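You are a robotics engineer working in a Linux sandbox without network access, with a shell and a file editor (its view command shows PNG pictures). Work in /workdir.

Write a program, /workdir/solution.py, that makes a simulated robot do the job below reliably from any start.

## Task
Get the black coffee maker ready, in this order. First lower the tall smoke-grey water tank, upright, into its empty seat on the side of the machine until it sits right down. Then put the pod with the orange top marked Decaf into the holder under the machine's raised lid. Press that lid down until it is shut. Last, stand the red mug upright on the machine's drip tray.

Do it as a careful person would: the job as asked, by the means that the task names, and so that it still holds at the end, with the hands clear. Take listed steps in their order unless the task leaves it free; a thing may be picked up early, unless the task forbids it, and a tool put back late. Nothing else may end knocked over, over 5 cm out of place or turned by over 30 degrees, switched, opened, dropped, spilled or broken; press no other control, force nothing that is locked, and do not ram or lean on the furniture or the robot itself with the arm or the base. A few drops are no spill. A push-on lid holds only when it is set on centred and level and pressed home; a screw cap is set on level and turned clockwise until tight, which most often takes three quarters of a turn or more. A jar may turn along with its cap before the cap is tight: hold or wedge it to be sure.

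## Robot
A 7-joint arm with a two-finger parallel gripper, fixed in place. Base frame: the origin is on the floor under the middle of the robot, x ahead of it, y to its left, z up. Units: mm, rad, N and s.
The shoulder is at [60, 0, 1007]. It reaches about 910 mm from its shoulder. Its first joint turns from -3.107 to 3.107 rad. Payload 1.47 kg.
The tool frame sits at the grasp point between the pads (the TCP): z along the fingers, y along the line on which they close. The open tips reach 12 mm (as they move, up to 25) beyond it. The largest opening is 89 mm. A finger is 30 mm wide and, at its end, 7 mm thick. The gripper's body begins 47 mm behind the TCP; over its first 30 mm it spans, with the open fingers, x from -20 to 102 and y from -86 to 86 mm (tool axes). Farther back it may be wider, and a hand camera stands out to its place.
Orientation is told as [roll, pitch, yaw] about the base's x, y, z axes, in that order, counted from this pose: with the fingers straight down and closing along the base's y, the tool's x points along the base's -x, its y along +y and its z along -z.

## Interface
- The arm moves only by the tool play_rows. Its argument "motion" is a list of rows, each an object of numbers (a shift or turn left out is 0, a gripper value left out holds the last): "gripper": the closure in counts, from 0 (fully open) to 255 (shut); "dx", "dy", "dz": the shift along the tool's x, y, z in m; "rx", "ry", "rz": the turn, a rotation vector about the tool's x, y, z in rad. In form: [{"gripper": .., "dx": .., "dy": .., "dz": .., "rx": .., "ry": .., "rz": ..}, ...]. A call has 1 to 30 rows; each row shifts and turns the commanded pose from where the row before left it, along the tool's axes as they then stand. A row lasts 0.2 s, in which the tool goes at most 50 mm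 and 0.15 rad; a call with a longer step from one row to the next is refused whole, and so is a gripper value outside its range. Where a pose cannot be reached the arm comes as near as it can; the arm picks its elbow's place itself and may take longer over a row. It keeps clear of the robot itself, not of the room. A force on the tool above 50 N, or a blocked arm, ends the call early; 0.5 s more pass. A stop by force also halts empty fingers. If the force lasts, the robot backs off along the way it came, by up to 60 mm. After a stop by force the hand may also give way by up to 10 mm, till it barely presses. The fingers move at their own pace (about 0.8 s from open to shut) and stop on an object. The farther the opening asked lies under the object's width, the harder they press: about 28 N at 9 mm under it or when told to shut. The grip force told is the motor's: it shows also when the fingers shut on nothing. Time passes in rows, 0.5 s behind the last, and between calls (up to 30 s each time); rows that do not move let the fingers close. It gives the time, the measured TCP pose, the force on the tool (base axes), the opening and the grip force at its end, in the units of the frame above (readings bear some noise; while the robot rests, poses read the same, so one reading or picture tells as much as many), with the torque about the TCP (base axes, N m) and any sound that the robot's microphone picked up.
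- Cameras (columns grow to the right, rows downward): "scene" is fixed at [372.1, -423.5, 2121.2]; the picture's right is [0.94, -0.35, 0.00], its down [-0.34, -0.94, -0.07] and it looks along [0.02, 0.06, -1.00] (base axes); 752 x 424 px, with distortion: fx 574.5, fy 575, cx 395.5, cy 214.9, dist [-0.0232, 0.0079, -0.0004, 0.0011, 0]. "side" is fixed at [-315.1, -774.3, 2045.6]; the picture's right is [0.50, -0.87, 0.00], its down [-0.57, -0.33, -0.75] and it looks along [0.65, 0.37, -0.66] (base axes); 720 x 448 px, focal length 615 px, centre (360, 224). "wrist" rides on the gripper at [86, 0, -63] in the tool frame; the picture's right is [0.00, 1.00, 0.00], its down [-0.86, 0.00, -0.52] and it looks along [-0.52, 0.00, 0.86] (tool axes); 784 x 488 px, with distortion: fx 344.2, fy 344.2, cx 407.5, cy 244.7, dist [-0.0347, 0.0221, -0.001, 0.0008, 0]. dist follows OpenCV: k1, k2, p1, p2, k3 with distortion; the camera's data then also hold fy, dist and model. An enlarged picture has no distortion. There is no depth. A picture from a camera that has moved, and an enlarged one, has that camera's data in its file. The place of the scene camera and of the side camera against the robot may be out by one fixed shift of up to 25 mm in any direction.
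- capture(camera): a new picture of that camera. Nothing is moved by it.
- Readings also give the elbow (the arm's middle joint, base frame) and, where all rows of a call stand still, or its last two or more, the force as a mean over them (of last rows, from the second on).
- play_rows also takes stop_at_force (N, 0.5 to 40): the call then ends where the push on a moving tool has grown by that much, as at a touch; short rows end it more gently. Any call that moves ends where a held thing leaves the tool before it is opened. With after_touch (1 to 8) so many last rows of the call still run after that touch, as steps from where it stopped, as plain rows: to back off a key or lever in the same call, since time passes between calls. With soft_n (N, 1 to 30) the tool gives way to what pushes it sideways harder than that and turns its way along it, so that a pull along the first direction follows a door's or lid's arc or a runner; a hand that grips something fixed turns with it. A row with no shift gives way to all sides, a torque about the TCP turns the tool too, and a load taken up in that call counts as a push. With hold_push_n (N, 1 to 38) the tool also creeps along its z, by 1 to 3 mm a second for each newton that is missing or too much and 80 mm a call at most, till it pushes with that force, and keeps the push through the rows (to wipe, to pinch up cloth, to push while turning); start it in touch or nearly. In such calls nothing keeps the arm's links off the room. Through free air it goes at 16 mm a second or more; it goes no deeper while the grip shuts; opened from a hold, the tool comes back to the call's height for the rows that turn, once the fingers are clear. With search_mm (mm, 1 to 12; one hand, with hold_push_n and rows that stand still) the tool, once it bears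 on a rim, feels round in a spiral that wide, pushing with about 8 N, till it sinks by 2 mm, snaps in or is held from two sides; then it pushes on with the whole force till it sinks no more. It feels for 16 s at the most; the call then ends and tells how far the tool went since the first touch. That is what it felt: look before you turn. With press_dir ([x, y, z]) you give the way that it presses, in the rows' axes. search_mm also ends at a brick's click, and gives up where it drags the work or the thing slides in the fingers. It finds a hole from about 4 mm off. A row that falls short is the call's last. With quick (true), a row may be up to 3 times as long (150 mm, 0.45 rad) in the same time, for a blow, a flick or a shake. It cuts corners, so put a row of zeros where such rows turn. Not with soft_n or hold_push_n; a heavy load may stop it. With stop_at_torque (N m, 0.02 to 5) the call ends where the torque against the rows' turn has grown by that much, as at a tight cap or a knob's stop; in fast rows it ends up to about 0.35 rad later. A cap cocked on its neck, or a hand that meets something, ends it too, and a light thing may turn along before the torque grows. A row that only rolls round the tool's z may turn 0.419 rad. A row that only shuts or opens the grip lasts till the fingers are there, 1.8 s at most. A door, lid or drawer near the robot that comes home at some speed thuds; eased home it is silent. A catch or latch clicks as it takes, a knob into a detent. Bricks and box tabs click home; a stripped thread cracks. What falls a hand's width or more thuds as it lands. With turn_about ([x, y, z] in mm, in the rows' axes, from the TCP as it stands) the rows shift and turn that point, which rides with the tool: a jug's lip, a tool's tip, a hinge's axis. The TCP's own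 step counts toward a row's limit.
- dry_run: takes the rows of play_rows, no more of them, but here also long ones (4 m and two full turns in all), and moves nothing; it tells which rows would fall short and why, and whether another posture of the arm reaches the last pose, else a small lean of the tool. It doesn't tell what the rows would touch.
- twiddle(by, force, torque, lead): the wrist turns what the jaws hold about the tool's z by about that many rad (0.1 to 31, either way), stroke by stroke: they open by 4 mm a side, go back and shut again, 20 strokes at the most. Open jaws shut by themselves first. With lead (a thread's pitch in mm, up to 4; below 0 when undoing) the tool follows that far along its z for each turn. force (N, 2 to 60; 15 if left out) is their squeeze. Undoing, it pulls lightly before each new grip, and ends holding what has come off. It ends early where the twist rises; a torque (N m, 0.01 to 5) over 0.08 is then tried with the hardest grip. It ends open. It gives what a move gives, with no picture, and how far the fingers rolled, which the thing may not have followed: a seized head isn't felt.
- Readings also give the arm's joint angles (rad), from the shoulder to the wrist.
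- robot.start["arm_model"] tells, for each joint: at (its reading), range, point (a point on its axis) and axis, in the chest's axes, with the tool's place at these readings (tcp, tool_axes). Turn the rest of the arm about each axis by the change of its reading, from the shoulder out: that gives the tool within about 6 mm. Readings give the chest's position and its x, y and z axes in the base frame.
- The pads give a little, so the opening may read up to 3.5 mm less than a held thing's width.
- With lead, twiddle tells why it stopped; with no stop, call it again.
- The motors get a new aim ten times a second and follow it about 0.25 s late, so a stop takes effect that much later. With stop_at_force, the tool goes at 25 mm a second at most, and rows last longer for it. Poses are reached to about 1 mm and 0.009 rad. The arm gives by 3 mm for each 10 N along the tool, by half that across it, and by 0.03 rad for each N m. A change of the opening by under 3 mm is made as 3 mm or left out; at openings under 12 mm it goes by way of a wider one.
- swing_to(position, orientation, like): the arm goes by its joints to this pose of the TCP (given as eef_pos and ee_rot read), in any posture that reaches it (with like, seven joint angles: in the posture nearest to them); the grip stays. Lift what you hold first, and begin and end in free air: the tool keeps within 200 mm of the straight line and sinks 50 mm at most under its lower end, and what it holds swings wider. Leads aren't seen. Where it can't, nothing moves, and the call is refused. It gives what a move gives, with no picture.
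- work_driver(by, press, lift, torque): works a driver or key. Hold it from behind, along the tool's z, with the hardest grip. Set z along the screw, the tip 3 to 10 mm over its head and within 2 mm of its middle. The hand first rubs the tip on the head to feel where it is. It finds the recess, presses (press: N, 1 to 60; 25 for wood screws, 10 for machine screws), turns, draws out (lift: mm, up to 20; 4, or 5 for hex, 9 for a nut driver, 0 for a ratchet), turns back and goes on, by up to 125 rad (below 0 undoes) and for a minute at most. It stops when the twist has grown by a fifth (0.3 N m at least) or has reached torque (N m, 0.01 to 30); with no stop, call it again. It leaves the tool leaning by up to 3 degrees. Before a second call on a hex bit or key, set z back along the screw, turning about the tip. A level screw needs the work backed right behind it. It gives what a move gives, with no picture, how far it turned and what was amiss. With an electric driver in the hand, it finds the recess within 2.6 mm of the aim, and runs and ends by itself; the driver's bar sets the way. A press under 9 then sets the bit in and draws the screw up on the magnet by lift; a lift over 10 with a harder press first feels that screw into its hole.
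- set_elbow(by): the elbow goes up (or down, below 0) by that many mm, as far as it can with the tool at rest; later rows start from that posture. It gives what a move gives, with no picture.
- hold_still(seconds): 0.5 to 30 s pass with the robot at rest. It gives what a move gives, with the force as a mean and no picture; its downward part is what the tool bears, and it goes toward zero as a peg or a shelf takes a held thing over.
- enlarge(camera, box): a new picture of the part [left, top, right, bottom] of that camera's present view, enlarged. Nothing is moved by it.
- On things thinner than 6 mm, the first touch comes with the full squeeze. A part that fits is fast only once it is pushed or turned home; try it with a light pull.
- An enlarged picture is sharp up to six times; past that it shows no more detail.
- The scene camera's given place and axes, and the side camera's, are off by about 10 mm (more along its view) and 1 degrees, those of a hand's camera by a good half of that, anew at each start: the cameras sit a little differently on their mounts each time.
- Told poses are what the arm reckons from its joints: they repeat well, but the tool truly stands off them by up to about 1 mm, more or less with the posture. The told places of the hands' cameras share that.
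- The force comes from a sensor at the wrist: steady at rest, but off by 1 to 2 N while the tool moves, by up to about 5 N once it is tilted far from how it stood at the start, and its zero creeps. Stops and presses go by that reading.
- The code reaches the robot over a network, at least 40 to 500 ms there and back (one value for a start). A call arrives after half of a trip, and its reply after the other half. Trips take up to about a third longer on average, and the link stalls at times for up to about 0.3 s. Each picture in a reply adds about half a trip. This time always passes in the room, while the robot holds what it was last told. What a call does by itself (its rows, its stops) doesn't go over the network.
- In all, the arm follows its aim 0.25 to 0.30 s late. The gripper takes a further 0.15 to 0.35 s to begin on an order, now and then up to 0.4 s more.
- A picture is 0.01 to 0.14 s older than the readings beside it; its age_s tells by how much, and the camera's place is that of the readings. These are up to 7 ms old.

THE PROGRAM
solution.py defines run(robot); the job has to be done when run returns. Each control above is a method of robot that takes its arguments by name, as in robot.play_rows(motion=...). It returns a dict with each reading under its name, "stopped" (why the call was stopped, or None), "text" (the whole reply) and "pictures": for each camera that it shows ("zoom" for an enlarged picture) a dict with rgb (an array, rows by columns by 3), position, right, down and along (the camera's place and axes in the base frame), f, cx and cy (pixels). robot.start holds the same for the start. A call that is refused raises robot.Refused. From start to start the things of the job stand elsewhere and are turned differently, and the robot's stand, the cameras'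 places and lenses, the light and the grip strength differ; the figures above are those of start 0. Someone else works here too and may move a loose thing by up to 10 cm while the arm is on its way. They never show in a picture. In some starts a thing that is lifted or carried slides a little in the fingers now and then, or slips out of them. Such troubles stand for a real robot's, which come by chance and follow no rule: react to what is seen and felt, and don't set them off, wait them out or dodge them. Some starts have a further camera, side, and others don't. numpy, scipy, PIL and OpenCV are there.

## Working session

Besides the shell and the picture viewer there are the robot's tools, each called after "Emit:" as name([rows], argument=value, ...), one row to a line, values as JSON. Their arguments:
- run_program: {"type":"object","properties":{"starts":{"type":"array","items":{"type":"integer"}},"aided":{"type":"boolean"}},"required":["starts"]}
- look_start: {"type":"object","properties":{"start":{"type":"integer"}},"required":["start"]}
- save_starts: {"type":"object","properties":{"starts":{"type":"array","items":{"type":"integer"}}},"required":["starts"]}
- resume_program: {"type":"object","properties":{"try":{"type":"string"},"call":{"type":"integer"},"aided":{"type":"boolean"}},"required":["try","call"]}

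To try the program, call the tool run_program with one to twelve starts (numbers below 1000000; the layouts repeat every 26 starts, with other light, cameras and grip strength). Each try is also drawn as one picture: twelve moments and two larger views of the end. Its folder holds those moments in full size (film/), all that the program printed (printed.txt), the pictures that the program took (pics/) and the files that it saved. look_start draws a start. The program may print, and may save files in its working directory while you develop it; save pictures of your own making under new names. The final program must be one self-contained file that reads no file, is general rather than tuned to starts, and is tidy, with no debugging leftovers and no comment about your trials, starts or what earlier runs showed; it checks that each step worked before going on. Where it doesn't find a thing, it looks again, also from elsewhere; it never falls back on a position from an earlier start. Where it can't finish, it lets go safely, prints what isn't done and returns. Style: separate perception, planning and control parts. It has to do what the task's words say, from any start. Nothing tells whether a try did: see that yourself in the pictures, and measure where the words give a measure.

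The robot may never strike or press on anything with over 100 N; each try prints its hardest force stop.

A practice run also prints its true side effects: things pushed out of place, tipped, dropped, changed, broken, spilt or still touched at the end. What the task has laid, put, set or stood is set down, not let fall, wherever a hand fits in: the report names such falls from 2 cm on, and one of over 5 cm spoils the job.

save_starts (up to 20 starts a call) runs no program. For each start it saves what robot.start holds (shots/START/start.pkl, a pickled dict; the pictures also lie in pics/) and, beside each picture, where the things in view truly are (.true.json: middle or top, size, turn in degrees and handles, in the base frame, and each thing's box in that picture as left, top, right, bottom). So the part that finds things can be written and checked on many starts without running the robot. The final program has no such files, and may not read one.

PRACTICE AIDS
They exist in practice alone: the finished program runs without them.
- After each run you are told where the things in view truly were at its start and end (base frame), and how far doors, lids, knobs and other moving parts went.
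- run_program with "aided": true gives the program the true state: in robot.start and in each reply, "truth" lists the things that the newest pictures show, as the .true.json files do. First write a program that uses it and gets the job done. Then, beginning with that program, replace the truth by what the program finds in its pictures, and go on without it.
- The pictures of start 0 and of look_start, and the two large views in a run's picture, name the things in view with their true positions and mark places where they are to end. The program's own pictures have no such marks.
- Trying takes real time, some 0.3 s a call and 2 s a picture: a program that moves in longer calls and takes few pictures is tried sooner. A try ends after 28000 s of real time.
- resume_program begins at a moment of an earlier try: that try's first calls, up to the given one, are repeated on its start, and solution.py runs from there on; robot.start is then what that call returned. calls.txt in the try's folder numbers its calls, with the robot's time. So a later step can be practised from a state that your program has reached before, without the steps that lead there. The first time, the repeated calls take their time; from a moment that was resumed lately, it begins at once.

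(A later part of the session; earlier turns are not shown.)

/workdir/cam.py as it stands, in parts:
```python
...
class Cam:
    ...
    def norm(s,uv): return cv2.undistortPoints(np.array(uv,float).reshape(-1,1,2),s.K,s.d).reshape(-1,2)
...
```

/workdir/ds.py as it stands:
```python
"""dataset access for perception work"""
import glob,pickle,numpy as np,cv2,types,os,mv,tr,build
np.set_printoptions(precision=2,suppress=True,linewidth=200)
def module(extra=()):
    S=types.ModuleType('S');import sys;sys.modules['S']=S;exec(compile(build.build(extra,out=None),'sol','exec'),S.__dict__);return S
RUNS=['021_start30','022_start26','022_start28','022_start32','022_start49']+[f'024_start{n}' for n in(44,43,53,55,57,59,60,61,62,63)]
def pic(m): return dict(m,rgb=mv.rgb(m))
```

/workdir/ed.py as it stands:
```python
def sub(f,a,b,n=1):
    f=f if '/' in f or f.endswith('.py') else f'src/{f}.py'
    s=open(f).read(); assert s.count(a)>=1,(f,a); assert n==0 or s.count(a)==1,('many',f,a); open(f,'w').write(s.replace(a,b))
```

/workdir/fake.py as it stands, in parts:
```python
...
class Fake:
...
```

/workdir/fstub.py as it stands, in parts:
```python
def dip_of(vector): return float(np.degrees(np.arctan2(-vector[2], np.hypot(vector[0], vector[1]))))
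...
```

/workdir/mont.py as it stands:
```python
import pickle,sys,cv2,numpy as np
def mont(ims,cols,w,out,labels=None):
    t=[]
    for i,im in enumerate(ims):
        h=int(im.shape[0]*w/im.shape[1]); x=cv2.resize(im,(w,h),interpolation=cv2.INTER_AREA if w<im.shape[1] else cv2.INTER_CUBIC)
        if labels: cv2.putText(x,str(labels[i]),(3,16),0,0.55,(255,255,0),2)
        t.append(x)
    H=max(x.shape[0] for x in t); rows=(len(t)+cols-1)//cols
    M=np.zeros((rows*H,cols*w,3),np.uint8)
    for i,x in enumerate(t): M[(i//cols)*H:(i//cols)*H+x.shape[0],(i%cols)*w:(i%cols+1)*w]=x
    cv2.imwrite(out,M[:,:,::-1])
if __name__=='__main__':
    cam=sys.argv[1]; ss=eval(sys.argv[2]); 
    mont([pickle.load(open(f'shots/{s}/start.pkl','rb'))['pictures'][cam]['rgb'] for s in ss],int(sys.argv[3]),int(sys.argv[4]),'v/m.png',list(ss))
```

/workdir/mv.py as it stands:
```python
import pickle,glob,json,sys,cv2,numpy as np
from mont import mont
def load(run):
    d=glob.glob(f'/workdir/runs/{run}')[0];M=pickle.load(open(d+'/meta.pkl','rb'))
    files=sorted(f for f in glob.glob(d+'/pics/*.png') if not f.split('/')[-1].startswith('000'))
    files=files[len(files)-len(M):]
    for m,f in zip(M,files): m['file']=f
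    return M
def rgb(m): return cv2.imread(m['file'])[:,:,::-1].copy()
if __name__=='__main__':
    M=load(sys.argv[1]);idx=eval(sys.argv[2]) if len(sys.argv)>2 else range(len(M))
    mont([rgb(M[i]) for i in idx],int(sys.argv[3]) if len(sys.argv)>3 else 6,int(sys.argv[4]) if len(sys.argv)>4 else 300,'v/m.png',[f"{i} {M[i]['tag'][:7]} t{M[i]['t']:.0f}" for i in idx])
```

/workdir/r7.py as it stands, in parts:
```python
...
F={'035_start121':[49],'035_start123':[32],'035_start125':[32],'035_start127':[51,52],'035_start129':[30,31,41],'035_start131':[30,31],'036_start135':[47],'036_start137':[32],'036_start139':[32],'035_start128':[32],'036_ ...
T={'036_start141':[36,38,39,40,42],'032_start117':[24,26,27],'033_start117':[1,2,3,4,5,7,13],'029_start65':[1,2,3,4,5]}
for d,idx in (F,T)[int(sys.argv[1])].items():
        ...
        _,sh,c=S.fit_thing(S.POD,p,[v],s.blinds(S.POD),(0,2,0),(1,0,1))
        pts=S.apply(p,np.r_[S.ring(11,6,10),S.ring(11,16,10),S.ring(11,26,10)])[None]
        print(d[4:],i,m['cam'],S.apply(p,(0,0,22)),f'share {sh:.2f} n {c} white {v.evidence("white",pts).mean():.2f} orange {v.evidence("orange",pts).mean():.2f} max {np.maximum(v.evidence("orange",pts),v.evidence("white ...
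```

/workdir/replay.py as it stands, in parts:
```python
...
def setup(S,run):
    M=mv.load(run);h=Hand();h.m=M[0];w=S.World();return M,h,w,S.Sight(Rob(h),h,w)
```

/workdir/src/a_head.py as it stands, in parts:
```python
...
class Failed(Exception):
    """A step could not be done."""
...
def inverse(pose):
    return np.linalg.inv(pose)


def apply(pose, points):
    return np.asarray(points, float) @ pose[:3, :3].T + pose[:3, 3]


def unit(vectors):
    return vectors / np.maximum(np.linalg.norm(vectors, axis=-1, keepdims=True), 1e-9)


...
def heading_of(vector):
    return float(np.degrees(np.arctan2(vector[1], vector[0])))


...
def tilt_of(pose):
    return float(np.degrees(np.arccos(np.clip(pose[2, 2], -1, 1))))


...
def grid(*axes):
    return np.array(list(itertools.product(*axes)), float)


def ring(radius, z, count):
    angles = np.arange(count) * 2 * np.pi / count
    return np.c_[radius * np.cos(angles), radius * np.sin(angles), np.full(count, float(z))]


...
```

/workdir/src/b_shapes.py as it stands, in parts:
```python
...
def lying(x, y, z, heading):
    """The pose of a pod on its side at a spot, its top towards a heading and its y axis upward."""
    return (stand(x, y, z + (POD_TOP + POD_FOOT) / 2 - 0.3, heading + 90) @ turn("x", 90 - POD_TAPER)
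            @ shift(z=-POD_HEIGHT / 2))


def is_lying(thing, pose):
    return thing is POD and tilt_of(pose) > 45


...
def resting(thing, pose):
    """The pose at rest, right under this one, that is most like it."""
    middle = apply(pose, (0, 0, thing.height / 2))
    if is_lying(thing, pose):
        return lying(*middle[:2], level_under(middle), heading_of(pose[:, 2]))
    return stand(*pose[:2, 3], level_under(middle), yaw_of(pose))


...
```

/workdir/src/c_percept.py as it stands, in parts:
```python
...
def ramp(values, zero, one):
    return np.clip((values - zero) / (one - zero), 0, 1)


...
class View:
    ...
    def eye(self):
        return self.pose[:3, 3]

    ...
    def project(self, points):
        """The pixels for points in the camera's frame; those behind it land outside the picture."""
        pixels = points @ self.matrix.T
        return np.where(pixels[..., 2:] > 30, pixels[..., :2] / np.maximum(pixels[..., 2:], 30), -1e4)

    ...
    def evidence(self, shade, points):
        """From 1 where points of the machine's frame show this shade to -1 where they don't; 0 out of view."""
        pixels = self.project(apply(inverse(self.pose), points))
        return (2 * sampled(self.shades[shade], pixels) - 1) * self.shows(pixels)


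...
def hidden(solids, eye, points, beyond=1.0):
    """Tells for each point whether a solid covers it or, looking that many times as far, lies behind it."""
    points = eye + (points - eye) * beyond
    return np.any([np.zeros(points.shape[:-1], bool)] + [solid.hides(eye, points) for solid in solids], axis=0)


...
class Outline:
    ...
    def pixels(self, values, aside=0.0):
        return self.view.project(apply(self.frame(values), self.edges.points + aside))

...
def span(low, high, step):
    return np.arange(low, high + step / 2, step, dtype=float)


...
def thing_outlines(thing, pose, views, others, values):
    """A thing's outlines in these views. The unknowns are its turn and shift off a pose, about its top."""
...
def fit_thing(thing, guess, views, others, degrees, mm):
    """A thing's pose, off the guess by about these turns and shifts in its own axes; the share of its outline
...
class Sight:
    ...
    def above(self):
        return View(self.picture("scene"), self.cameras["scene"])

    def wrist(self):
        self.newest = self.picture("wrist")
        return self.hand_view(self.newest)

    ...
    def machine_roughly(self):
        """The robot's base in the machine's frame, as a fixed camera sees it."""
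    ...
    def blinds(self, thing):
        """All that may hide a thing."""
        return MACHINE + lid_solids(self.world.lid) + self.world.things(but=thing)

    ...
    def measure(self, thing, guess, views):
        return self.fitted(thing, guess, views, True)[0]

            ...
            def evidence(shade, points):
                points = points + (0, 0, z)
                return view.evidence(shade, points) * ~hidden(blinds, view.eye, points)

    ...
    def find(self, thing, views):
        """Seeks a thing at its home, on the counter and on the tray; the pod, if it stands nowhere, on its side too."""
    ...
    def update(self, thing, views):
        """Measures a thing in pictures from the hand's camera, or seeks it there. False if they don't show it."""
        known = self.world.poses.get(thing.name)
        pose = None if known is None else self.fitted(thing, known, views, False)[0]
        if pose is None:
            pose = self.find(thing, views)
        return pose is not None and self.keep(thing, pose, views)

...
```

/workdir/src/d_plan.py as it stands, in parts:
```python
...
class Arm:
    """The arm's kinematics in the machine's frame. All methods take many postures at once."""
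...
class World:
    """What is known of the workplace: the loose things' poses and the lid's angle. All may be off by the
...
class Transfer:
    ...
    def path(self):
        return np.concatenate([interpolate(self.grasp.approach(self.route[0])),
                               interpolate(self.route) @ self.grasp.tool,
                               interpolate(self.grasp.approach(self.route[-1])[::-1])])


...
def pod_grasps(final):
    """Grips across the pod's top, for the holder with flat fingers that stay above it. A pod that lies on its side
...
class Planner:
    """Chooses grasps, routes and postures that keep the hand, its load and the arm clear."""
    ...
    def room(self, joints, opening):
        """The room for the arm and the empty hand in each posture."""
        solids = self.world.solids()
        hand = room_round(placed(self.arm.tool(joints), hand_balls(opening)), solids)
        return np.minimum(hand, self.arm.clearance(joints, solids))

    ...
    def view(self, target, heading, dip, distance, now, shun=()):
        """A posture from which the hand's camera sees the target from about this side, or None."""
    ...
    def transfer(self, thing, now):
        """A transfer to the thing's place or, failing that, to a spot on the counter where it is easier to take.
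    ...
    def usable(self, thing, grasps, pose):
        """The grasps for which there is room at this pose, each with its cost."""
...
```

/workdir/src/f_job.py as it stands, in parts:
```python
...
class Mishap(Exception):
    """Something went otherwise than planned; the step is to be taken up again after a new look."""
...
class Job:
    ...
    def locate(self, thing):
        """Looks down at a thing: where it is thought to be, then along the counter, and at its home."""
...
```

View /workdir/runs/037_start141/film.png

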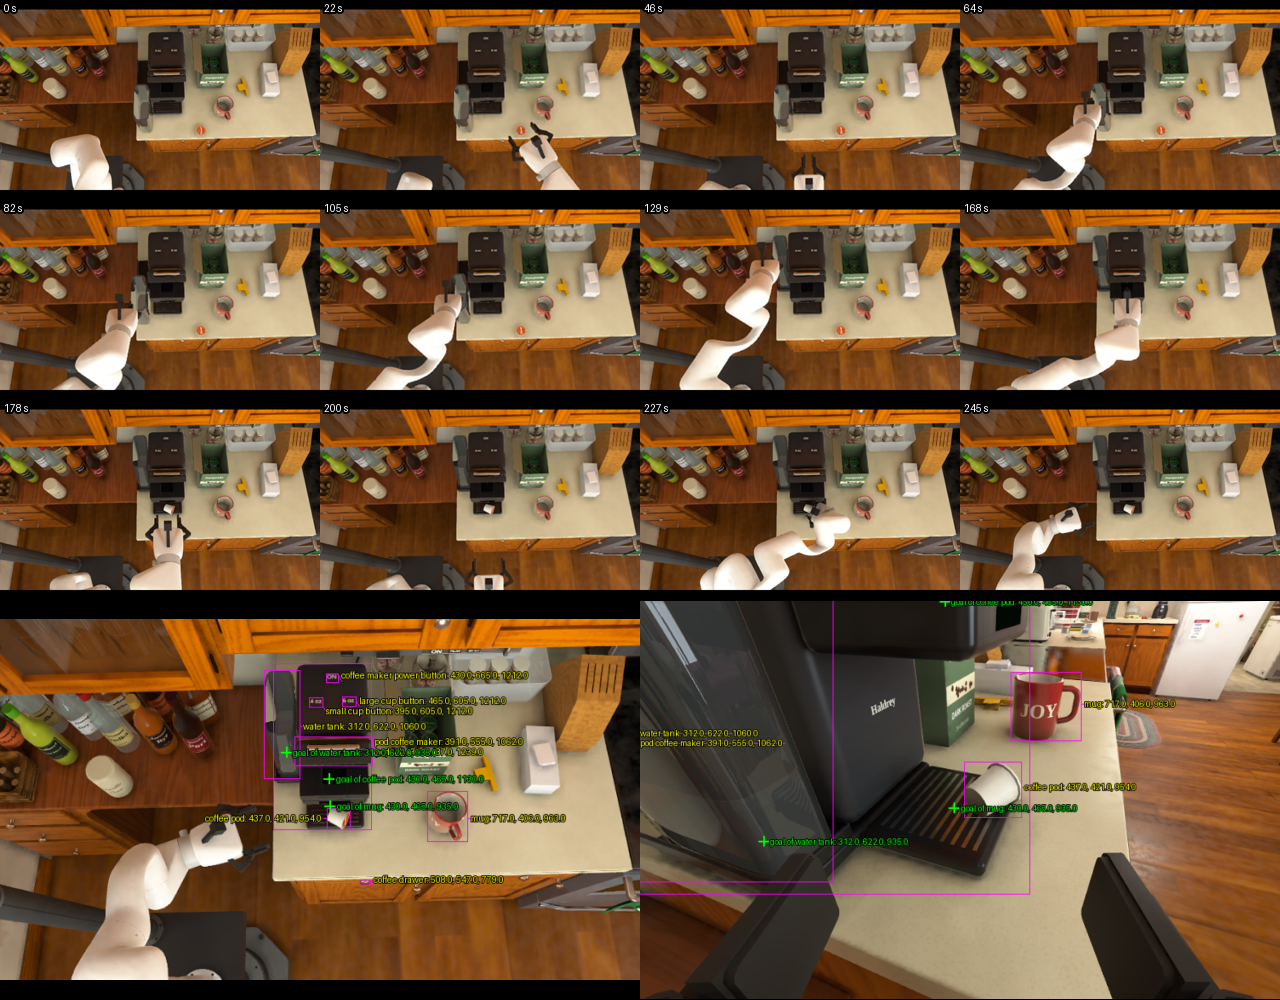

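```bash
cd /workdir && cat replay.py && cat > r8.py <<'EOF'
import ds,mv,numpy as np,replay,sys,cv2
from mont import mont
np.set_printoptions(precision=1,suppress=True,linewidth=200)
S=ds.module()
M,h,w,s=replay.setup(S,sys.argv[1])
ims=[];lab=[]
for i,m in enumerate(M):
    p=m['W'].get('pod')
    print(i,m['cam'],m['tag'],round(m['t']),None if p is None else (S.apply(p,(0,0,22)),round(S.heading_of(p[:,2])),round(S.tilt_of(p))))
EOF
python3 r8.py 037_start141; python3 mv.py 037_start141 "[9,10,11,12,13,15]" 3 430
```

```text
import ds,mv,numpy as np,types
class Hand:
    base=np.eye(4)
    @property
    def tool(s): return s.base@s.m['tool']
    @property
    def width(s): return s.m['w']
class Rob:
    def __init__(s,hand): s.hand=hand;s.start=dict(pictures=dict(scene=0))
    def capture(s,camera): assert s.hand.m['cam']==camera;return dict(pictures={camera:ds.pic(s.hand.m)})
def setup(S,run):
    M=mv.load(run);h=Hand();h.m=M[0];w=S.World();return M,h,w,S.Sight(Rob(h),h,w)
0 scene survey 178 None
1 scene update_from_above 178 None
2 wrist look_at 185 (array([  7. , -44.7, 957.2]), -25, 82)
3 wrist look_at 189 (array([  7. , -44.7, 957.2]), -25, 82)
4 wrist look_at 195 (array([  7. , -44.7, 957.2]), -25, 82)
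5 wrist look_at 200 (array([  7. , -44.7, 957.2]), -25, 82)
6 scene update_from_above 200 (array([  7.5, -44.1, 955. ]), -26, 82)
7 scene update_from_above 200 (array([  7.5, -44.1, 955. ]), -26, 82)
8 wrist check_place 217 (array([  7.5, -44.1, 955. ]), -26, 82)
9 wrist check_place 218 (array([ 12.2, -46.8, 955.8]), -26, 82)
10 wrist check_place 222 (array([ 11.7, -46.9, 954.9]), -25, 82)
11 wrist check_place 226 (array([  8.4, -42.8, 954.3]), -29, 82)
12 scene update_from_above 226 (array([  7.7, -39. , 954.6]), -46, 82)
13 scene update_from_above 231 (array([  7.7, -39. , 954.6]), -46, 82)
14 wrist look_at 245 (array([  7.7, -39. , 954.6]), -46, 82)Traceback (most recent call last):
  File "/workdir/mv.py", line 12, in <module>
    mont([rgb(M[i]) for i in idx],int(sys.argv[3]) if len(sys.argv)>3 else 6,int(sys.argv[4]) if len(sys.argv)>4 else 300,'v/m.png',[f"{i} {M[i]['tag'][:7]} t{M[i]['t']:.0f}" for i in idx])
              ~^^^
IndexError: list index out of range
```

View /workdir/v/m.png

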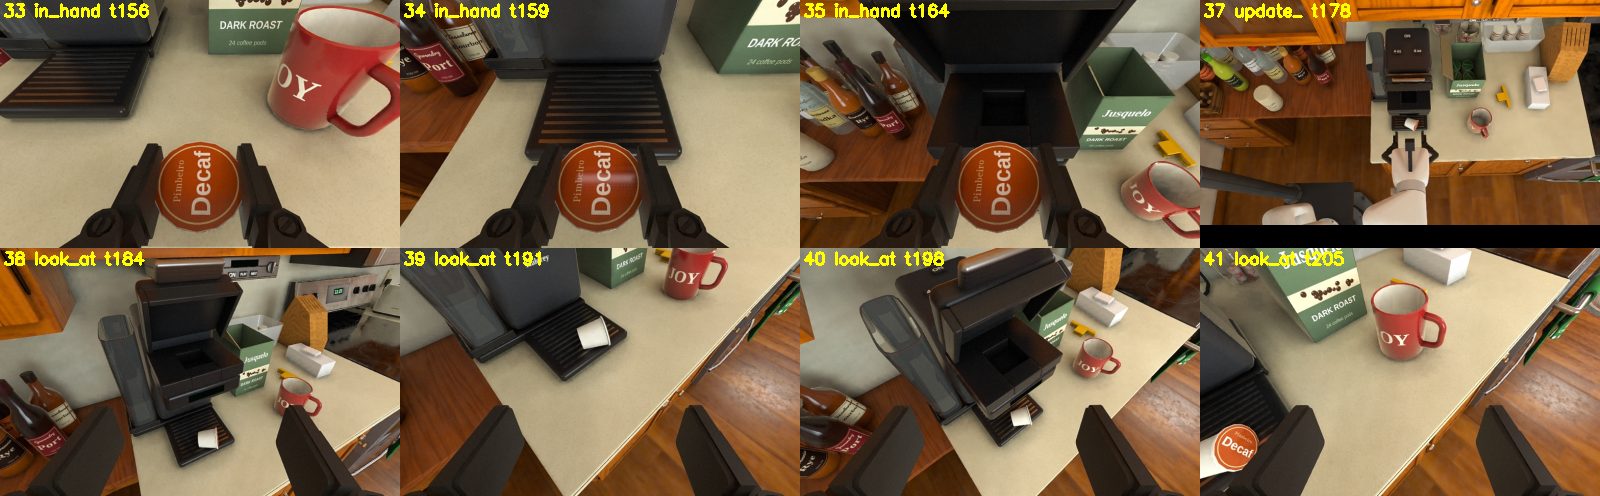

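```bash
cd /workdir && cat > r9.py <<'EOF'
import ds,mv,numpy as np,replay,sys,cv2
from mont import mont
np.set_printoptions(precision=1,suppress=True,linewidth=200)
S=ds.module()
M,h,w,s=replay.setup(S,sys.argv[1]);h.m=M[0];s.machine_roughly()
ims=[];lab=[]
true=S.lying(7,-44,935,-27)
for i in eval(sys.argv[2]):
    m=M[i];h.m=m;h.base=m['base'];w.poses=dict(m['W']);w.lid=m['lid']
    s.cameras['wrist'].base=m['base'];s.cameras['wrist'].error=m['err'];v=s.wrist()
    g=m['W']['pod'];p=s.measure(S.POD,g,[v])
    im=np.uint8(np.clip(v.rgb,0,255)).copy();im=cv2.resize(im,None,fx=2,fy=2)
    for pose,col in((true,(0,255,0)),(p,(255,0,255))):
        if pose is None: continue
        for o in S.thing_outlines(S.POD,pose,[v],s.blinds(S.POD),np.zeros(6)):
            for x,y in o.pixels(np.zeros(6)): cv2.circle(im,(int(2*x+.5),int(2*y+.5)),1,col,-1)
    c=v.project(S.apply(S.inverse(v.pose),S.apply(true,(0,0,22))))*2
    x,y=int(np.clip(c[0]-200,0,im.shape[1]-400)),int(np.clip(c[1]-200,0,im.shape[0]-400))
    ims.append(im[y:y+400,x:x+400]);lab.append(str(i))
    print(i,None if p is None else (S.apply(p,(0,0,22)),round(S.heading_of(p[:,2]))))
mont(ims,len(ims),330,'v/m.png',lab)
EOF
python3 r9.py 037_start141 "[8,9,10,11,14]"
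```

```text
8 (array([ 12.2, -46.8, 955.8]), -26)
9 (array([ 11.7, -46.9, 954.9]), -25)
10 (array([  8.4, -42.8, 954.3]), -29)
11 (array([  7.7, -39. , 954.6]), -46)
14 (array([  7.3, -44.3, 955.5]), -29)
```

View /workdir/v/m.png

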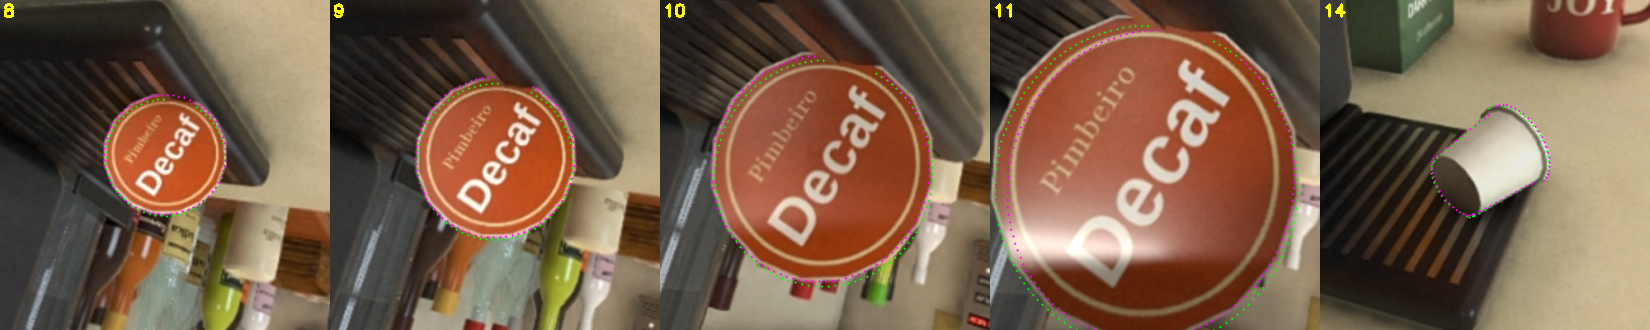

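```bash
cd /workdir && cat q1.py && cat > x.py <<'EOF'
from ed import sub
sub('c_percept','''            guess = resting(thing, guess)
            degrees, mm = ((0, 9, 0), (6, 0, 5)) if is_lying(thing, guess) else ((0, 0, yaw), (7, 7, 0))
''','''            guess, degrees, mm = resting(thing, guess), (0, 0, yaw), (7, 7, 0)
            if is_lying(thing, guess):
                end_on = min(abs(unit(view.eye - guess[:3, 3]) @ guess[:3, 2]) for view in views)
                degrees, mm = (0, 9 * ramp(end_on, 0.85, 0.6), 0), (6, 0, 5)
''')
EOF
PYTHONPATH=$PYTHONPATH:/workdir python3 x.py; python3 r9.py 037_start141 "[8,9,10,11,14]"; python3 -c "
import pickle
M=pickle.load(open('runs/037_start141/meta.pkl','rb'));print(M[-1].keys())"; cat dev.py | head -80
```

```text
import sys,time,ds,numpy as np,fake,io,contextlib
S=ds.module(['fstub.py'])
rng=np.random.default_rng(int(sys.argv[1]));tally={};mode=sys.argv[3] if len(sys.argv)>3 else 'counter'
for k in range(int(sys.argv[2])):
    n=int(rng.integers(26));f=fake.Fake(S,n);m=S.inverse(f.M)
    while 1:
        if mode=='counter': P=S.lying(rng.uniform(-140,280),rng.uniform(-170,-40),915,rng.uniform(-180,180))
        elif mode=='front': P=S.lying(rng.uniform(-100,100),rng.uniform(-170,-70),915,rng.uniform(-180,180))
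        elif mode=='tray': P=S.lying(rng.uniform(-55,55),rng.uniform(-50,35),935,rng.uniform(-180,180))
        else: P=S.stand(rng.uniform(-55,55),rng.uniform(-50,35),935,rng.uniform(-180,180))
        w=S.World(dict(tank=S.SEAT,mug=m@f.P['mug']),62)
        if S.room_round(S.placed((S.shift(z=4)@P)[None],S.balls(S.POD.skin,0)),S.without(w.solids(),'counter'))[0]>1: break
    w.poses['pod']=P;pl=S.Planner(f.marm,w);out=[];t=time.time()
    for i in range(6):
        with contextlib.redirect_stdout(io.StringIO()): b=pl.transfer(S.POD,f.q)
        if b is None: out.append('NONE');break
        g=b.route[0]@b.grasp.tool;out.append(f'{"mug" if b.thing is S.MUG else ""}{"" if b.final else "*"}{b.grasp.kind}{b.cost:.0f}/{S.dip_of(g[:,2]):.0f}')
        if b.final: break
        w.poses[b.thing.name]=b.route[-1]
    else: out.append('NONE')
    key=out[-1]=='NONE' and 'none' or len(out);tally[key]=tally.get(key,0)+1
    if key=='none' or key>3: print(n,S.apply(P,(0,0,22))[:2].round(),round(S.heading_of(P[:,2])),' '.join(out))
print(mode,tally)
8 (array([ 12.4, -46.8, 955.8]), -26)
9 (array([ 11.7, -46.8, 954.9]), -26)
10 (array([  8.3, -44.1, 954.3]), -25)
11 (array([  3.3, -37.6, 953.9]), -29)
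14 (array([  7.3, -44.3, 955.5]), -29)
dict_keys(['position', 'right', 'down', 'along', 'f', 'cx', 'cy', 'fy', 'dist', 'model', 'age_s', 'cam', 'tag', 'tool', 'true', 'base', 'err', 'w', 'T', 'W', 'lid', 't', 'q'])
def dip_of(vector): return float(np.degrees(np.arctan2(-vector[2], np.hypot(vector[0], vector[1]))))
import pickle as _pk,time as _time
np.set_printoptions(precision=1,suppress=True,linewidth=200)
META=[];TR={};DEV={}
def _see(r):
    if 'truth' not in r: return
    if 'true' not in DEV:
        t=[t for t in r['truth'] if t['name'] in('drip tray','pod holder')][0];DEV['true']=inverse(stand(*t['top'][:2],0,t['yaw']))
    for t in r['truth']:
        n={'water tank':'tank','coffee pod':'pod','mug':'mug'}.get(t['name'])
        if n:
            P=DEV['true']@stand(*t['centre'],t['yaw'])@shift(-18*(n=='mug'),0,-dict(tank=125,pod=21.5,mug=48)[n])
            if n=='pod' and P[1,3]>100 and P[0,3]>150: continue
            TR[n]=P;TR[n+'_tilt']=t['tilt']
        if t['name']=='pod lid': TR['lid']=t['now']
def _picture(s,cam):
    if not META: _see(s.robot.start)
    r=s.robot.capture(camera=cam);_see(r);p=dict(r['pictures'][cam]);p.pop('rgb')
    f=_sys._getframe(2);tag=f.f_code.co_name
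    META.append(dict(p,cam=cam,tag=tag,tool=inverse(s.hand.base)@s.hand.tool,true=DEV.get('true'),base=s.hand.base,err=s.cameras['wrist'].error,w=s.hand.width,T=dict(TR),W=dict(s.world.poses),lid=s.world.lid,t=s.hand.reading['t'],q=s.hand.joints));_pk.dump(META,open('meta.pkl','wb'))
    return r['pictures'][cam]
Sight.picture=_picture
def _off(s,thing,P,tag,lim):
    if P is None: print(f"  t{s.hand.reading['t']} pic{len(META)-1} {tag} {thing.name} None");return
    if thing.name in TR:
        T=TR[thing.name];d=(P-T)[:3,3]
        if np.linalg.norm(d)>lim or TR[thing.name+'_tilt']>2 or thing is MUG and abs(wrap(yaw_of(P)-yaw_of(T)))>10: print(f"  t{s.hand.reading['t']} pic{len(META)-1} {tag} {thing.name} error",d,f'yaw {wrap(yaw_of(P)-yaw_of(T),360 if thing is MUG else 180):.0f} tilt {tilt_of(P):.1f} true',TR[thing.name+'_tilt'])
_me=Sight.measure
def _measure(s,thing,guess,views):
    P=_me(s,thing,guess,views);_off(s,thing,P,_sys._getframe(1).f_code.co_name,4);return P
Sight.measure=_measure
_ih=Sight.in_hand
def _in_hand(s,thing,guess):
    P=_ih(s,thing,guess)
    if P is not None:
        _off(s,thing,P,'in_hand',4.5)
        if sum(gap(P,guess))>4: print(f"  t{s.hand.reading['t']} pic{len(META)-1} slid {thing.name}",(P-guess)[:3,3],round(gap(P,guess)[1],1),'at',P[:3,3])
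    elif thing is TANK: _off(s,thing,P,'in_hand',4)
    return P
Sight.in_hand=_in_hand
_up=Sight.update
def _update(s,thing,views):
    ok=_up(s,thing,views);_off(s,thing,s.world.poses[thing.name] if ok else None,'update',5);return ok
Sight.update=_update
_lr=Job.look_round
def _look_round(s):
    _lr(s)
    if 'true' in DEV: D=s.hand.base@inverse(DEV['true']);print('base error',D[:2,3],round(yaw_of(D),2),'t',s.hand.reading['t'])
Job.look_round=_look_round
import sys as _sys
_tr=Planner.transfer
def _transfer(s,thing,now):
    b=_tr(s,thing,now)
    if b: g=b.route[0]@b.grasp.tool;print(f'{b.thing.name}:{"" if b.final else "*"}{b.grasp.kind} c{b.cost:.0f} h{heading_of(g[:,2]):.0f} d{dip_of(g[:,2]):.0f}',b.route[0][:3,3])
    return b
Planner.transfer=_transfer
_sw=Control.swing
def _swing(s,j,t):
    ok=_sw(s,j,t)
    if not ok or np.abs(s.joints-j).max()>.35 or s.stopped: print('  swing off',j.round(2).tolist(),s.joints.round(2).tolist(),s.stopped)
    return ok
Control.swing=_swing
_pl=Control.play
def _play(s,poses,**o):
    ok=_pl(s,poses,**o)
    if (not ok and 'as much as was asked' not in s.stopped) or s.reading.get('heard','click')!='click': print('  t',s.reading['t'],'STOP',s.stopped,s.reading.get('heard'),s.tool[:3,3],s.width,s.force)
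    return ok
Control.play=_play
_ch=Job.check_hold
def _check_hold(s,plan):
    if plan.thing is POD and not 14<s.hand.reading['grasp_force']<23 and DEV.get('sq') is not plan: DEV['sq']=plan;print('  squeeze',s.hand.reading['grasp_force'],s.hand.width)
    _ch(s,plan)
Job.check_hold=_check_hold
_run=run
class _R:
    def __init__(s,r): s._r=r
    def __getattr__(s,k):
        f=getattr(s._r,k)
        if k in('start','Refused'): return f
        def g(**kw):
```

```bash
cd /workdir && export OMP_NUM_THREADS=1; for z in 1 1.5; do sed -i "s/0.85, 0.6), 0), (6, [0-9.]*, 5)/0.85, 0.6), 0), (6, $z, 5)/" src/c_percept.py; python3 r9.py 037_start141 "[8,9,10,11,14]"; done; python3 r7.py 1;  python3 r9.py 037_start141 "[8,9,10,11,14]" >/dev/null
```

```text
8 (array([ 11.6, -46.4, 955.5]), -26)
9 (array([ 11.9, -46.9, 954.9]), -26)
10 (array([  9.3, -44.5, 953.5]), -25)
11 (array([  8.6, -43. , 953.7]), -29)
14 (array([  7.1, -44.3, 955.7]), -29)
8 (array([ 12.5, -46.9, 955.7]), -26)
9 (array([ 11.8, -46.8, 954.9]), -26)
10 (array([  9.3, -44.5, 953.5]), -25)
11 (array([  8.6, -43.1, 953.6]), -29)
14 (array([  5.3, -43.1, 955.6]), -30)
start141 36 scene [  7. -45. 957.] share 0.97 n 31 white 0.47 orange -1.00 max 0.47
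start141 38 wrist [  7. -44. 955.] share 1.00 n 46 white 0.90 orange -1.00 max 0.90
start141 39 wrist [  6. -46. 957.] share 1.00 n 67 white 1.00 orange -1.00 max 1.00
start141 40 wrist [  8. -44. 954.] share 1.00 n 47 white 0.58 orange -1.00 max 0.58
start141 42 wrist [  8. -45. 954.] share 0.69 n 33 white 1.00 orange -1.00 max 1.00
start117 24 scene [   8. -100.  934.] share 0.97 n 32 white 0.75 orange -1.00 max 0.75
start117 26 wrist [  8. -98. 936.] share 0.92 n 60 white 1.00 orange -1.00 max 1.00
start117 27 wrist [  7. -98. 936.] share 1.00 n 64 white 1.00 orange -1.00 max 1.00
start117 1 scene [   8. -101.  934.] share 0.85 n 28 white 0.77 orange -1.00 max 0.77
start117 2 wrist [ -9. -92. 935.] share 0.85 n 33 white 0.93 orange -1.00 max 0.93
start117 3 -
start117 4 wrist [  7. -96. 936.] share 0.86 n 38 white 0.93 orange -1.00 max 0.93
start117 5 wrist [  8. -96. 936.] share 0.87 n 39 white 0.95 orange -1.00 max 0.95
start117 7 scene [   8. -101.  934.] share 0.97 n 32 white 0.77 orange -1.00 max 0.77
start117 13 wrist [  8. -98. 935.] share 0.89 n 54 white 0.37 orange -0.68 max 0.69
start65 1 scene [102. -96. 935.] share 1.00 n 32 white 1.00 orange -1.00 max 1.00
start65 2 wrist [ 93. -85. 935.] share 1.00 n 38 white 1.00 orange -1.00 max 1.00
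start65 3 wrist [ 99. -89. 936.] share 0.98 n 46 white 0.98 orange -1.00 max 0.98
start65 4 wrist [101. -88. 935.] share 0.85 n 35 white 1.00 orange -1.00 max 1.00
start65 5 wrist [ 99. -88. 934.] share 0.98 n 42 white 1.00 orange -1.00 max 1.00
```

View /workdir/v/m.png

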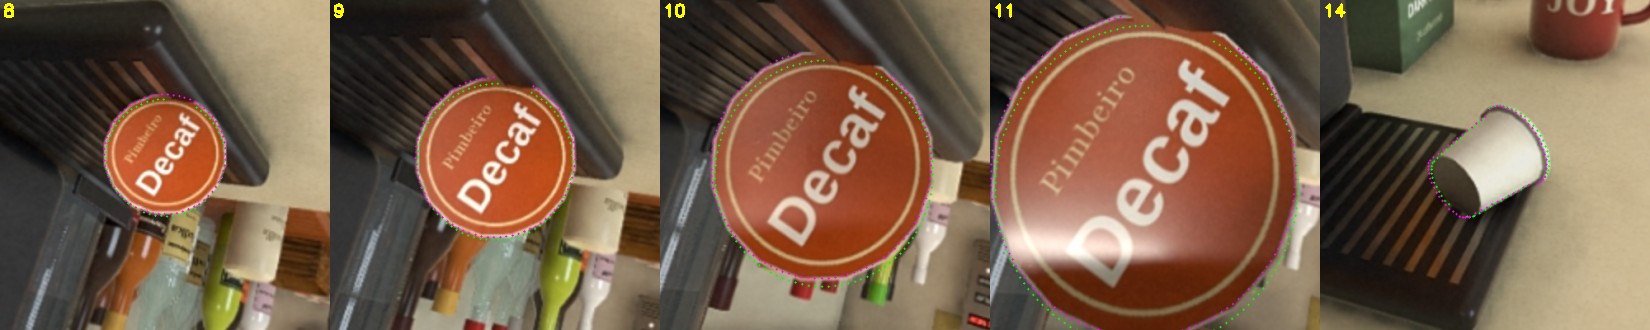

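```bash
cd /workdir && export OMP_NUM_THREADS=1; sed -i "s/0.85, 0.6), 0), (6, [0-9.]*, 5)/0.85, 0.6), 0), (6, 1, 5)/" src/c_percept.py; cat > q2.py <<'EOF'
import sys,time,ds,numpy as np,fake,io,contextlib,mv,pickle
np.set_printoptions(precision=1,suppress=True,linewidth=200)
S=ds.module(['fstub.py'])
M=mv.load('037_start141');m=M[-1]
f=fake.Fake(S,11)
start=f.start if hasattr(f,'start') else None
arm=S.Arm(f.start,m['base'])
print(arm.shoulder,f.marm.shoulder)
for hd in (-26,-29,-33):
    w=S.World(dict(m['W']),m['lid']);w.poses['pod']=S.lying(7.3,-44.3,935,hd)
    pl=S.Planner(arm,w)
    for k in range(2):
        t=time.time()
        us=pl.usable(S.POD,S.pod_grasps(False),w.poses['pod'])
        print(hd,[(g.kind,round(S.heading_of((w.poses['pod']@g.tool)[:,2])),round(S.dip_of((w.poses['pod']@g.tool)[:,2])),round(c)) for g,c in us])
        with contextlib.redirect_stdout(io.StringIO()): b=pl.transfer(S.POD,m['q'])
        if b is None: print('  NONE',time.time()-t)
        else: g=b.route[0]@b.grasp.tool;print('  ',b.grasp.kind,b.cost,S.dip_of(g[:,2]),b.route[-1][:3,3],time.time()-t)
EOF
python3 q2.py
```

```text
[-368.5 -465.5 1006.9] [-370.  -464.9 1006.9]
-26 [('top', 137, 51, 0), ('top', 124, 45, 3), ('top', 140, 30, 7), ('side', 154, 33, 8), ('side', 154, 21, 9), ('side', 154, 10, 11), ('ends', 63, 10, 10), ('ends', 61, 17, 8), ('ends', 60, 25, 7)]
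   top 11.611299214392142 51.225052922170015 [  20. -140.  915.] 2.190934658050537
-26 [('top', 137, 51, 0), ('top', 124, 45, 3), ('top', 140, 30, 7), ('side', 154, 33, 8), ('side', 154, 21, 9), ('side', 154, 10, 11), ('ends', 63, 10, 10), ('ends', 61, 17, 8), ('ends', 60, 25, 7)]
   top 11.457117934583003 51.225052922170015 [  20. -140.  915.] 2.331885814666748
-29 [('top', 134, 51, 0), ('top', 121, 45, 3), ('top', 137, 30, 7), ('side', 151, 33, 8), ('side', 151, 21, 9), ('side', 151, 10, 11), ('ends', 60, 10, 10), ('ends', 58, 17, 8), ('ends', 57, 25, 7)]
   top 9.637946841851967 51.225052922170015 [  20. -140.  915.] 2.1940205097198486
-29 [('top', 134, 51, 0), ('top', 121, 45, 3), ('top', 137, 30, 7), ('side', 151, 33, 8), ('side', 151, 21, 9), ('side', 151, 10, 11), ('ends', 60, 10, 10), ('ends', 58, 17, 8), ('ends', 57, 25, 7)]
   top 9.627383248084508 51.225052922170015 [  20. -140.  915.] 2.3822829723358154
-33 [('top', 147, 53, 7), ('top', 130, 51, 0), ('top', 99, 55, 6), ('top', 117, 45, 3), ('top', 133, 30, 7), ('side', 147, 33, 8), ('side', 147, 21, 9), ('side', 147, 10, 11), ('ends', 56, 10, 10), ('ends', 54, 17, 8), ('ends', 53, 25, 9)]
   top 8.930457481251281 51.22505292217002 [  20. -140.  915.] 2.590822696685791
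-33 [('top', 147, 53, 7), ('top', 130, 51, 0), ('top', 99, 55, 6), ('top', 117, 45, 3), ('top', 133, 30, 7), ('side', 147, 33, 8), ('side', 147, 21, 9), ('side', 147, 10, 11), ('ends', 56, 10, 9), ('ends', 54, 17, 8), ('ends', 53, 25, 9)]
   top 8.723193284008598 51.22505292217002 [  20. -140.  915.] 2.4902193546295166
```

```bash
cd /workdir && export OMP_NUM_THREADS=1; cat > q2.py <<'EOF'
import sys,time,ds,numpy as np,fake,io,contextlib,mv,pickle,replay
np.set_printoptions(precision=1,suppress=True,linewidth=200)
S=ds.module()
M,h,w,s=replay.setup(S,'037_start141');h.m=M[0];s.machine_roughly();m=M[-1]
f=fake.Fake(S,11)
arm=S.Arm(f.start,m['base'])
h.m=m;h.base=m['base'];w.poses=dict(m['W']);w.lid=m['lid']
s.cameras['wrist'].base=m['base'];s.cameras['wrist'].error=m['err'];v=s.wrist()
print(s.update(S.POD,[v]),S.apply(w.poses['pod'],(0,0,22)),S.heading_of(w.poses['pod'][:,2]),S.tilt_of(w.poses['pod']),w.poses['pod'])
pl=S.Planner(arm,w)
for k in range(4):
    t=time.time()
    b=pl.transfer(S.POD,m['q'])
    if b is None: print('  NONE',time.time()-t)
    else:
        g=b.route[0]@b.grasp.tool;print('  ',b.grasp.kind,b.cost,g[:3,2],b.route[-1][:3,3],time.time()-t);w.failures.append(g)
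EOF
python3 q2.py
```

```text
True [ 572.3 -108.4  937. ] 0.0 0.0 [[   1.     0.     0.   572.3]
 [   0.     1.     0.  -108.4]
 [   0.     0.     1.   915. ]
 [   0.     0.     0.     1. ]]
  NONE 0.05809593200683594
  NONE 0.073272705078125
  NONE 0.11114263534545898
  NONE 0.05849266052246094
```

```bash
cd /workdir && export OMP_NUM_THREADS=1; cat > r6.py <<'EOF'
import ds,mv,numpy as np,replay,sys,glob,os
np.set_printoptions(precision=0,suppress=True,linewidth=200)
S=ds.module();n=bad=0
for d in sorted(glob.glob('runs/03[56]*'))[int(sys.argv[1])::2]:
    if '141' in d: continue
    M,h,w,s=replay.setup(S,os.path.basename(d));h.m=M[0];s.machine_roughly()
    for i,m in enumerate(M):
        if m['tag'] in('in_hand',) or i<6 or 'pod' not in m['W'] or m['W']['pod'][2,3]<1100: continue
        h.m=m;h.base=m['base'];w.poses=dict(m['W']);w.lid=m['lid']
        if m['cam']=='wrist': s.cameras['wrist'].base=m['base'];s.cameras['wrist'].error=m['err'];v=s.wrist()
        else: v=s.above()
        p=s.find(S.POD,[v]);n+=1
        if p is not None and p[2,3]<1100:
            bad+=1;_,sh,c=S.fit_thing(S.POD,p,[v],s.blinds(S.POD),(0,0,0),(1,1,0));a=S.apply(p,(0,0,22))-v.eye
            print(d[5:],i,m['cam'],m['tag'],S.apply(p,(0,0,22)),round(S.tilt_of(p)),f'share {sh:.2f} n {c} dip {np.degrees(np.arcsin(-a[2]/np.linalg.norm(a))):.0f} range {np.linalg.norm(a):.0f}',flush=True)
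print('pictures',n,'false',bad)
EOF
(timeout 570 python3 r6.py 0 > o0.txt 2>&1 & timeout 570 python3 r6.py 1 > o1.txt 2>&1; wait; cat o0.txt o1.txt)
```

```text
035_start121 57 wrist set_down [-125.   12.  937.] 0 share 0.83 n 10 dip 34 range 506
pictures 144 false 1
036_start140 35 wrist check_place [ 748. -114.  937.] 0 share 0.62 n 21 dip 17 range 479
pictures 135 false 1
```

```bash
cd /workdir && cat > x.py <<'EOF'
from ed import sub
sub('c_percept','''        """The likeliest upright poses on each surface at which a view shows something like this and there is room."""
''','''        """The likeliest upright poses on each surface at which a view shows something like this and there is room.
        Parts of a surface that are seen too flatly are left out."""
''')
sub('c_percept','''                points = points + (0, 0, z)
                return view.evidence(shade, points) * ~hidden(blinds, view.eye, points)
''','''                steep = np.linalg.norm(points[..., :2] - view.eye[:2], axis=-1) < 2.5 * (view.eye[2] - z)
                points = points + (0, 0, z)
                return view.evidence(shade, points) * (steep & ~hidden(blinds, view.eye, points))
''')
sub('f_job','''            if plan is None:
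                raise Failed(f"the {thing.name} can't be taken where it is")
''','''            if plan is None:
                if stuck:
                    raise Failed(f"the {thing.name} can't be taken where it is")
                stuck = mishap = Mishap()
                continue
''')
EOF
PYTHONPATH=$PYTHONPATH:/workdir python3 x.py; OMP_NUM_THREADS=1 python3 q2.py; sed -n '/def bring/,/def take/p' src/f_job.py
```

```text
False [  7.7 -39.  954.6] -46.27717301661648 81.89587395799366 [[  0.7  -0.1   0.7  -7.4]
 [  0.7   0.1  -0.7 -23.3]
 [  0.    1.    0.1 951.5]
 [  0.    0.    0.    1. ]]
   top 13.211262835105474 [-0.4  0.5 -0.8] [  20. -140.  915.] 2.090597629547119
   top 15.248652037599605 [-0.4  0.5 -0.8] [ 160. -140.  915.] 1.9420983791351318
   top 16.321332815804034 [-0.1  0.5 -0.9] [  90. -140.  915.] 1.877000093460083
   side 17.05956716512505 [-0.6  0.6 -0.5] [  20. -140.  915.] 1.9964549541473389
    def bring(self, thing):
        """Brings a thing to its place, by way of a handier spot if need be."""
        world, mishap = self.world, None
        for _ in range(self.TRIES):
            if isinstance(mishap, Bump):
                self.look_round()
            self.sight.update_from_above([other for other in world.loose if other is not TANK])
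            if mishap or thing is MUG or thing.name not in world.poses:
                self.locate(thing)
            if thing.is_home(world.poses[thing.name]):
                break
            plan, mishap = self.planner.transfer(thing, self.hand.joints), None
            if plan is None:
                if stuck:
                    raise Failed(f"the {thing.name} can't be taken where it is")
                stuck = mishap = Mishap()
                continue
            grip = plan.route[0] @ plan.grasp.tool
            try:
                self.take(plan)
                self.carry(plan)
                self.set_down(plan)
            except Mishap as error:
                print(f"{error}; looking again.")
                mishap = error
                world.failures.append(grip)
                self.let_go()
            if not mishap and thing.is_home(world.poses[thing.name]):
                break
        else:
            raise Failed(f"the {thing.name} didn't get to its place in {self.TRIES} tries")
        world.loose.remove(thing)

    def take(self, plan):
```

```bash
cd /workdir && export OMP_NUM_THREADS=1; cat > x.py <<'EOF'
from ed import sub
sub('f_job','''            plan, mishap = self.planner.transfer(thing, self.hand.joints), None
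            if plan is None:
                if stuck:
                    raise Failed(f"the {thing.name} can't be taken where it is")
                stuck = mishap = Mishap()
                continue
''','''            plan, mishap = self.transfer_for(thing), None
''')
sub('f_job','''    def take(self, plan):
''','''    def transfer_for(self, thing):
        """The next transfer. Where none is found, the thing is looked at once more."""
        plan = self.planner.transfer(thing, self.hand.joints)
        if plan is None:
            self.locate(thing)
            plan = self.planner.transfer(thing, self.hand.joints)
        if plan is None:
            raise Failed(f"the {thing.name} can't be taken where it is")
        return plan

    def take(self, plan):
''')
sub('c_percept','''    """Tells whether the cup of a pod at this pose mostly shows white."""
    points = apply(pose, np.concatenate([ring(11, z, 10) for z in (6, 16, 26)]))
    return view.evidence("white", points[None]).mean() > 0.12
''','''    """Tells whether the upper side of a lying pod's cup mostly shows white."""
    return view.evidence("white", apply(pose, grid((-8, -4, 0, 4, 8), (14,), span(6, 30, 4)))[None]).mean() > 0.12
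''')
EOF
PYTHONPATH=$PYTHONPATH:/workdir python3 x.py; python3 q2.py | head -1
python3 - <<'EOF'
s=open('r7.py').read()
s=s.replace("S.apply(p,np.r_[S.ring(11,6,10),S.ring(11,16,10),S.ring(11,26,10)])","S.apply(p,S.grid((-8,-4,0,4,8),(14,),S.span(6,30,4)))")
s=s.replace("S=ds.module()","S=ds.module();S.shows_white_cup=lambda p,v:True").replace("'029_start65':[1,2,3,4,5]","'029_start65':[1,2,3,4,5],'037_start141':[2,3,4,5,8,9,14]")
open('r7.py','w').write(s)
EOF
(timeout 560 python3 r7.py 0 > o0.txt 2>&1 & timeout 560 python3 r7.py 1 > o1.txt 2>&1; wait; cat o0.txt o1.txt | cut -c1-75)
```

```text
False [  7.7 -39.  954.6] -46.27717301661648 81.89587395799366 [[  0.7  -0.1   0.7  -7.4]
start121 49 wrist [ 313. -183.  934.] share 0.81 n 25 white -1.00 orange -0
start123 32 wrist [ 395. -186.  934.] share 0.79 n 23 white -1.00 orange 0.
start125 32 wrist [ 753. -202.  937.] share 0.21 n 7 white 0.22 orange -0.7
start127 51 scene [ 133. -200.  935.] share 0.39 n 9 white -0.50 orange -0.
start127 52 scene [ 131. -200.  935.] share 0.64 n 14 white -0.56 orange -0
start129 30 scene [ 50. -29. 957.] share 0.93 n 13 white -0.99 orange -0.64
start129 31 scene [ 50. -29. 957.] share 0.93 n 13 white -1.00 orange -0.64
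start129 41 scene [ 47. -28. 956.] share 0.86 n 12 white -0.99 orange -0.70
start131 30 scene [  90. -198.  935.] share 0.57 n 16 white -1.00 orange -1
start131 31 scene [  89. -198.  935.] share 0.64 n 18 white -1.00 orange -1
start135 47 scene [-178.   40.  935.] share 0.64 n 21 white -1.00 orange 0.
start137 32 wrist [ 271. -187.  934.] share 0.71 n 22 white -1.00 orange 0.
start139 32 wrist [ 226. -207.  937.] share 0.66 n 21 white -0.77 orange -0
start128 32 wrist [-167.   18.  937.] share 0.67 n 14 white -1.00 orange -0
start134 30 scene [-119. -116.  934.] share 0.58 n 19 white -1.00 orange -1
start141 36 scene [  7. -45. 957.] share 0.97 n 31 white 0.34 orange -1.00 
start141 38 wrist [  7. -44. 955.] share 0.98 n 43 white 0.50 orange -1.00 
start141 39 wrist [  6. -46. 957.] share 1.00 n 68 white 0.84 orange -1.00 
start141 40 wrist [  8. -44. 954.] share 0.98 n 46 white 0.43 orange -1.00 
start141 42 wrist [  9. -45. 954.] share 0.73 n 36 white 0.81 orange -1.00 
start117 24 scene [   8. -100.  934.] share 0.97 n 32 white 0.81 orange -1.
start117 26 wrist [  7. -98. 936.] share 0.92 n 60 white 0.91 orange -1.00 
start117 27 wrist [  7. -98. 936.] share 1.00 n 64 white 0.94 orange -1.00 
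start117 1 scene [   8. -101.  934.] share 0.85 n 28 white 0.85 orange -1.0
start117 2 wrist [ -9. -92. 935.] share 0.87 n 34 white 0.78 orange -1.00 m
start117 3 -
start117 4 wrist [  7. -96. 936.] share 0.89 n 39 white 0.84 orange -1.00 m
start117 5 wrist [  8. -96. 935.] share 0.87 n 39 white 0.72 orange -1.00 m
start117 7 scene [   8. -101.  934.] share 1.00 n 33 white 0.84 orange -1.0
start117 13 wrist [  7. -98. 935.] share 0.88 n 53 white 0.70 orange -1.00 
start65 1 scene [101. -96. 935.] share 0.97 n 31 white 1.00 orange -1.00 ma
start65 2 wrist [ 93. -85. 935.] share 1.00 n 38 white 0.99 orange -1.00 ma
start65 3 wrist [ 99. -89. 935.] share 0.98 n 46 white 1.00 orange -1.00 ma
start65 4 wrist [101. -88. 935.] share 0.88 n 36 white 1.00 orange -1.00 ma
start65 5 wrist [ 99. -88. 934.] share 0.98 n 41 white 0.95 orange -1.00 ma
start141 2 wrist [ -1. -56. 954.] share 0.89 n 33 white 0.32 orange -1.00 m
start141 3 wrist [  8. -45. 956.] share 1.00 n 47 white 0.55 orange -1.00 m
start141 4 wrist [  9. -43. 955.] share 1.00 n 43 white 0.46 orange -1.00 m
start141 5 wrist [  7. -45. 956.] share 0.98 n 43 white 0.43 orange -1.00 m
start141 8 wrist [ 16. -44. 955.] share 0.95 n 61 white -0.87 orange 0.17 m
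start141 9 -
start141 14 -
```

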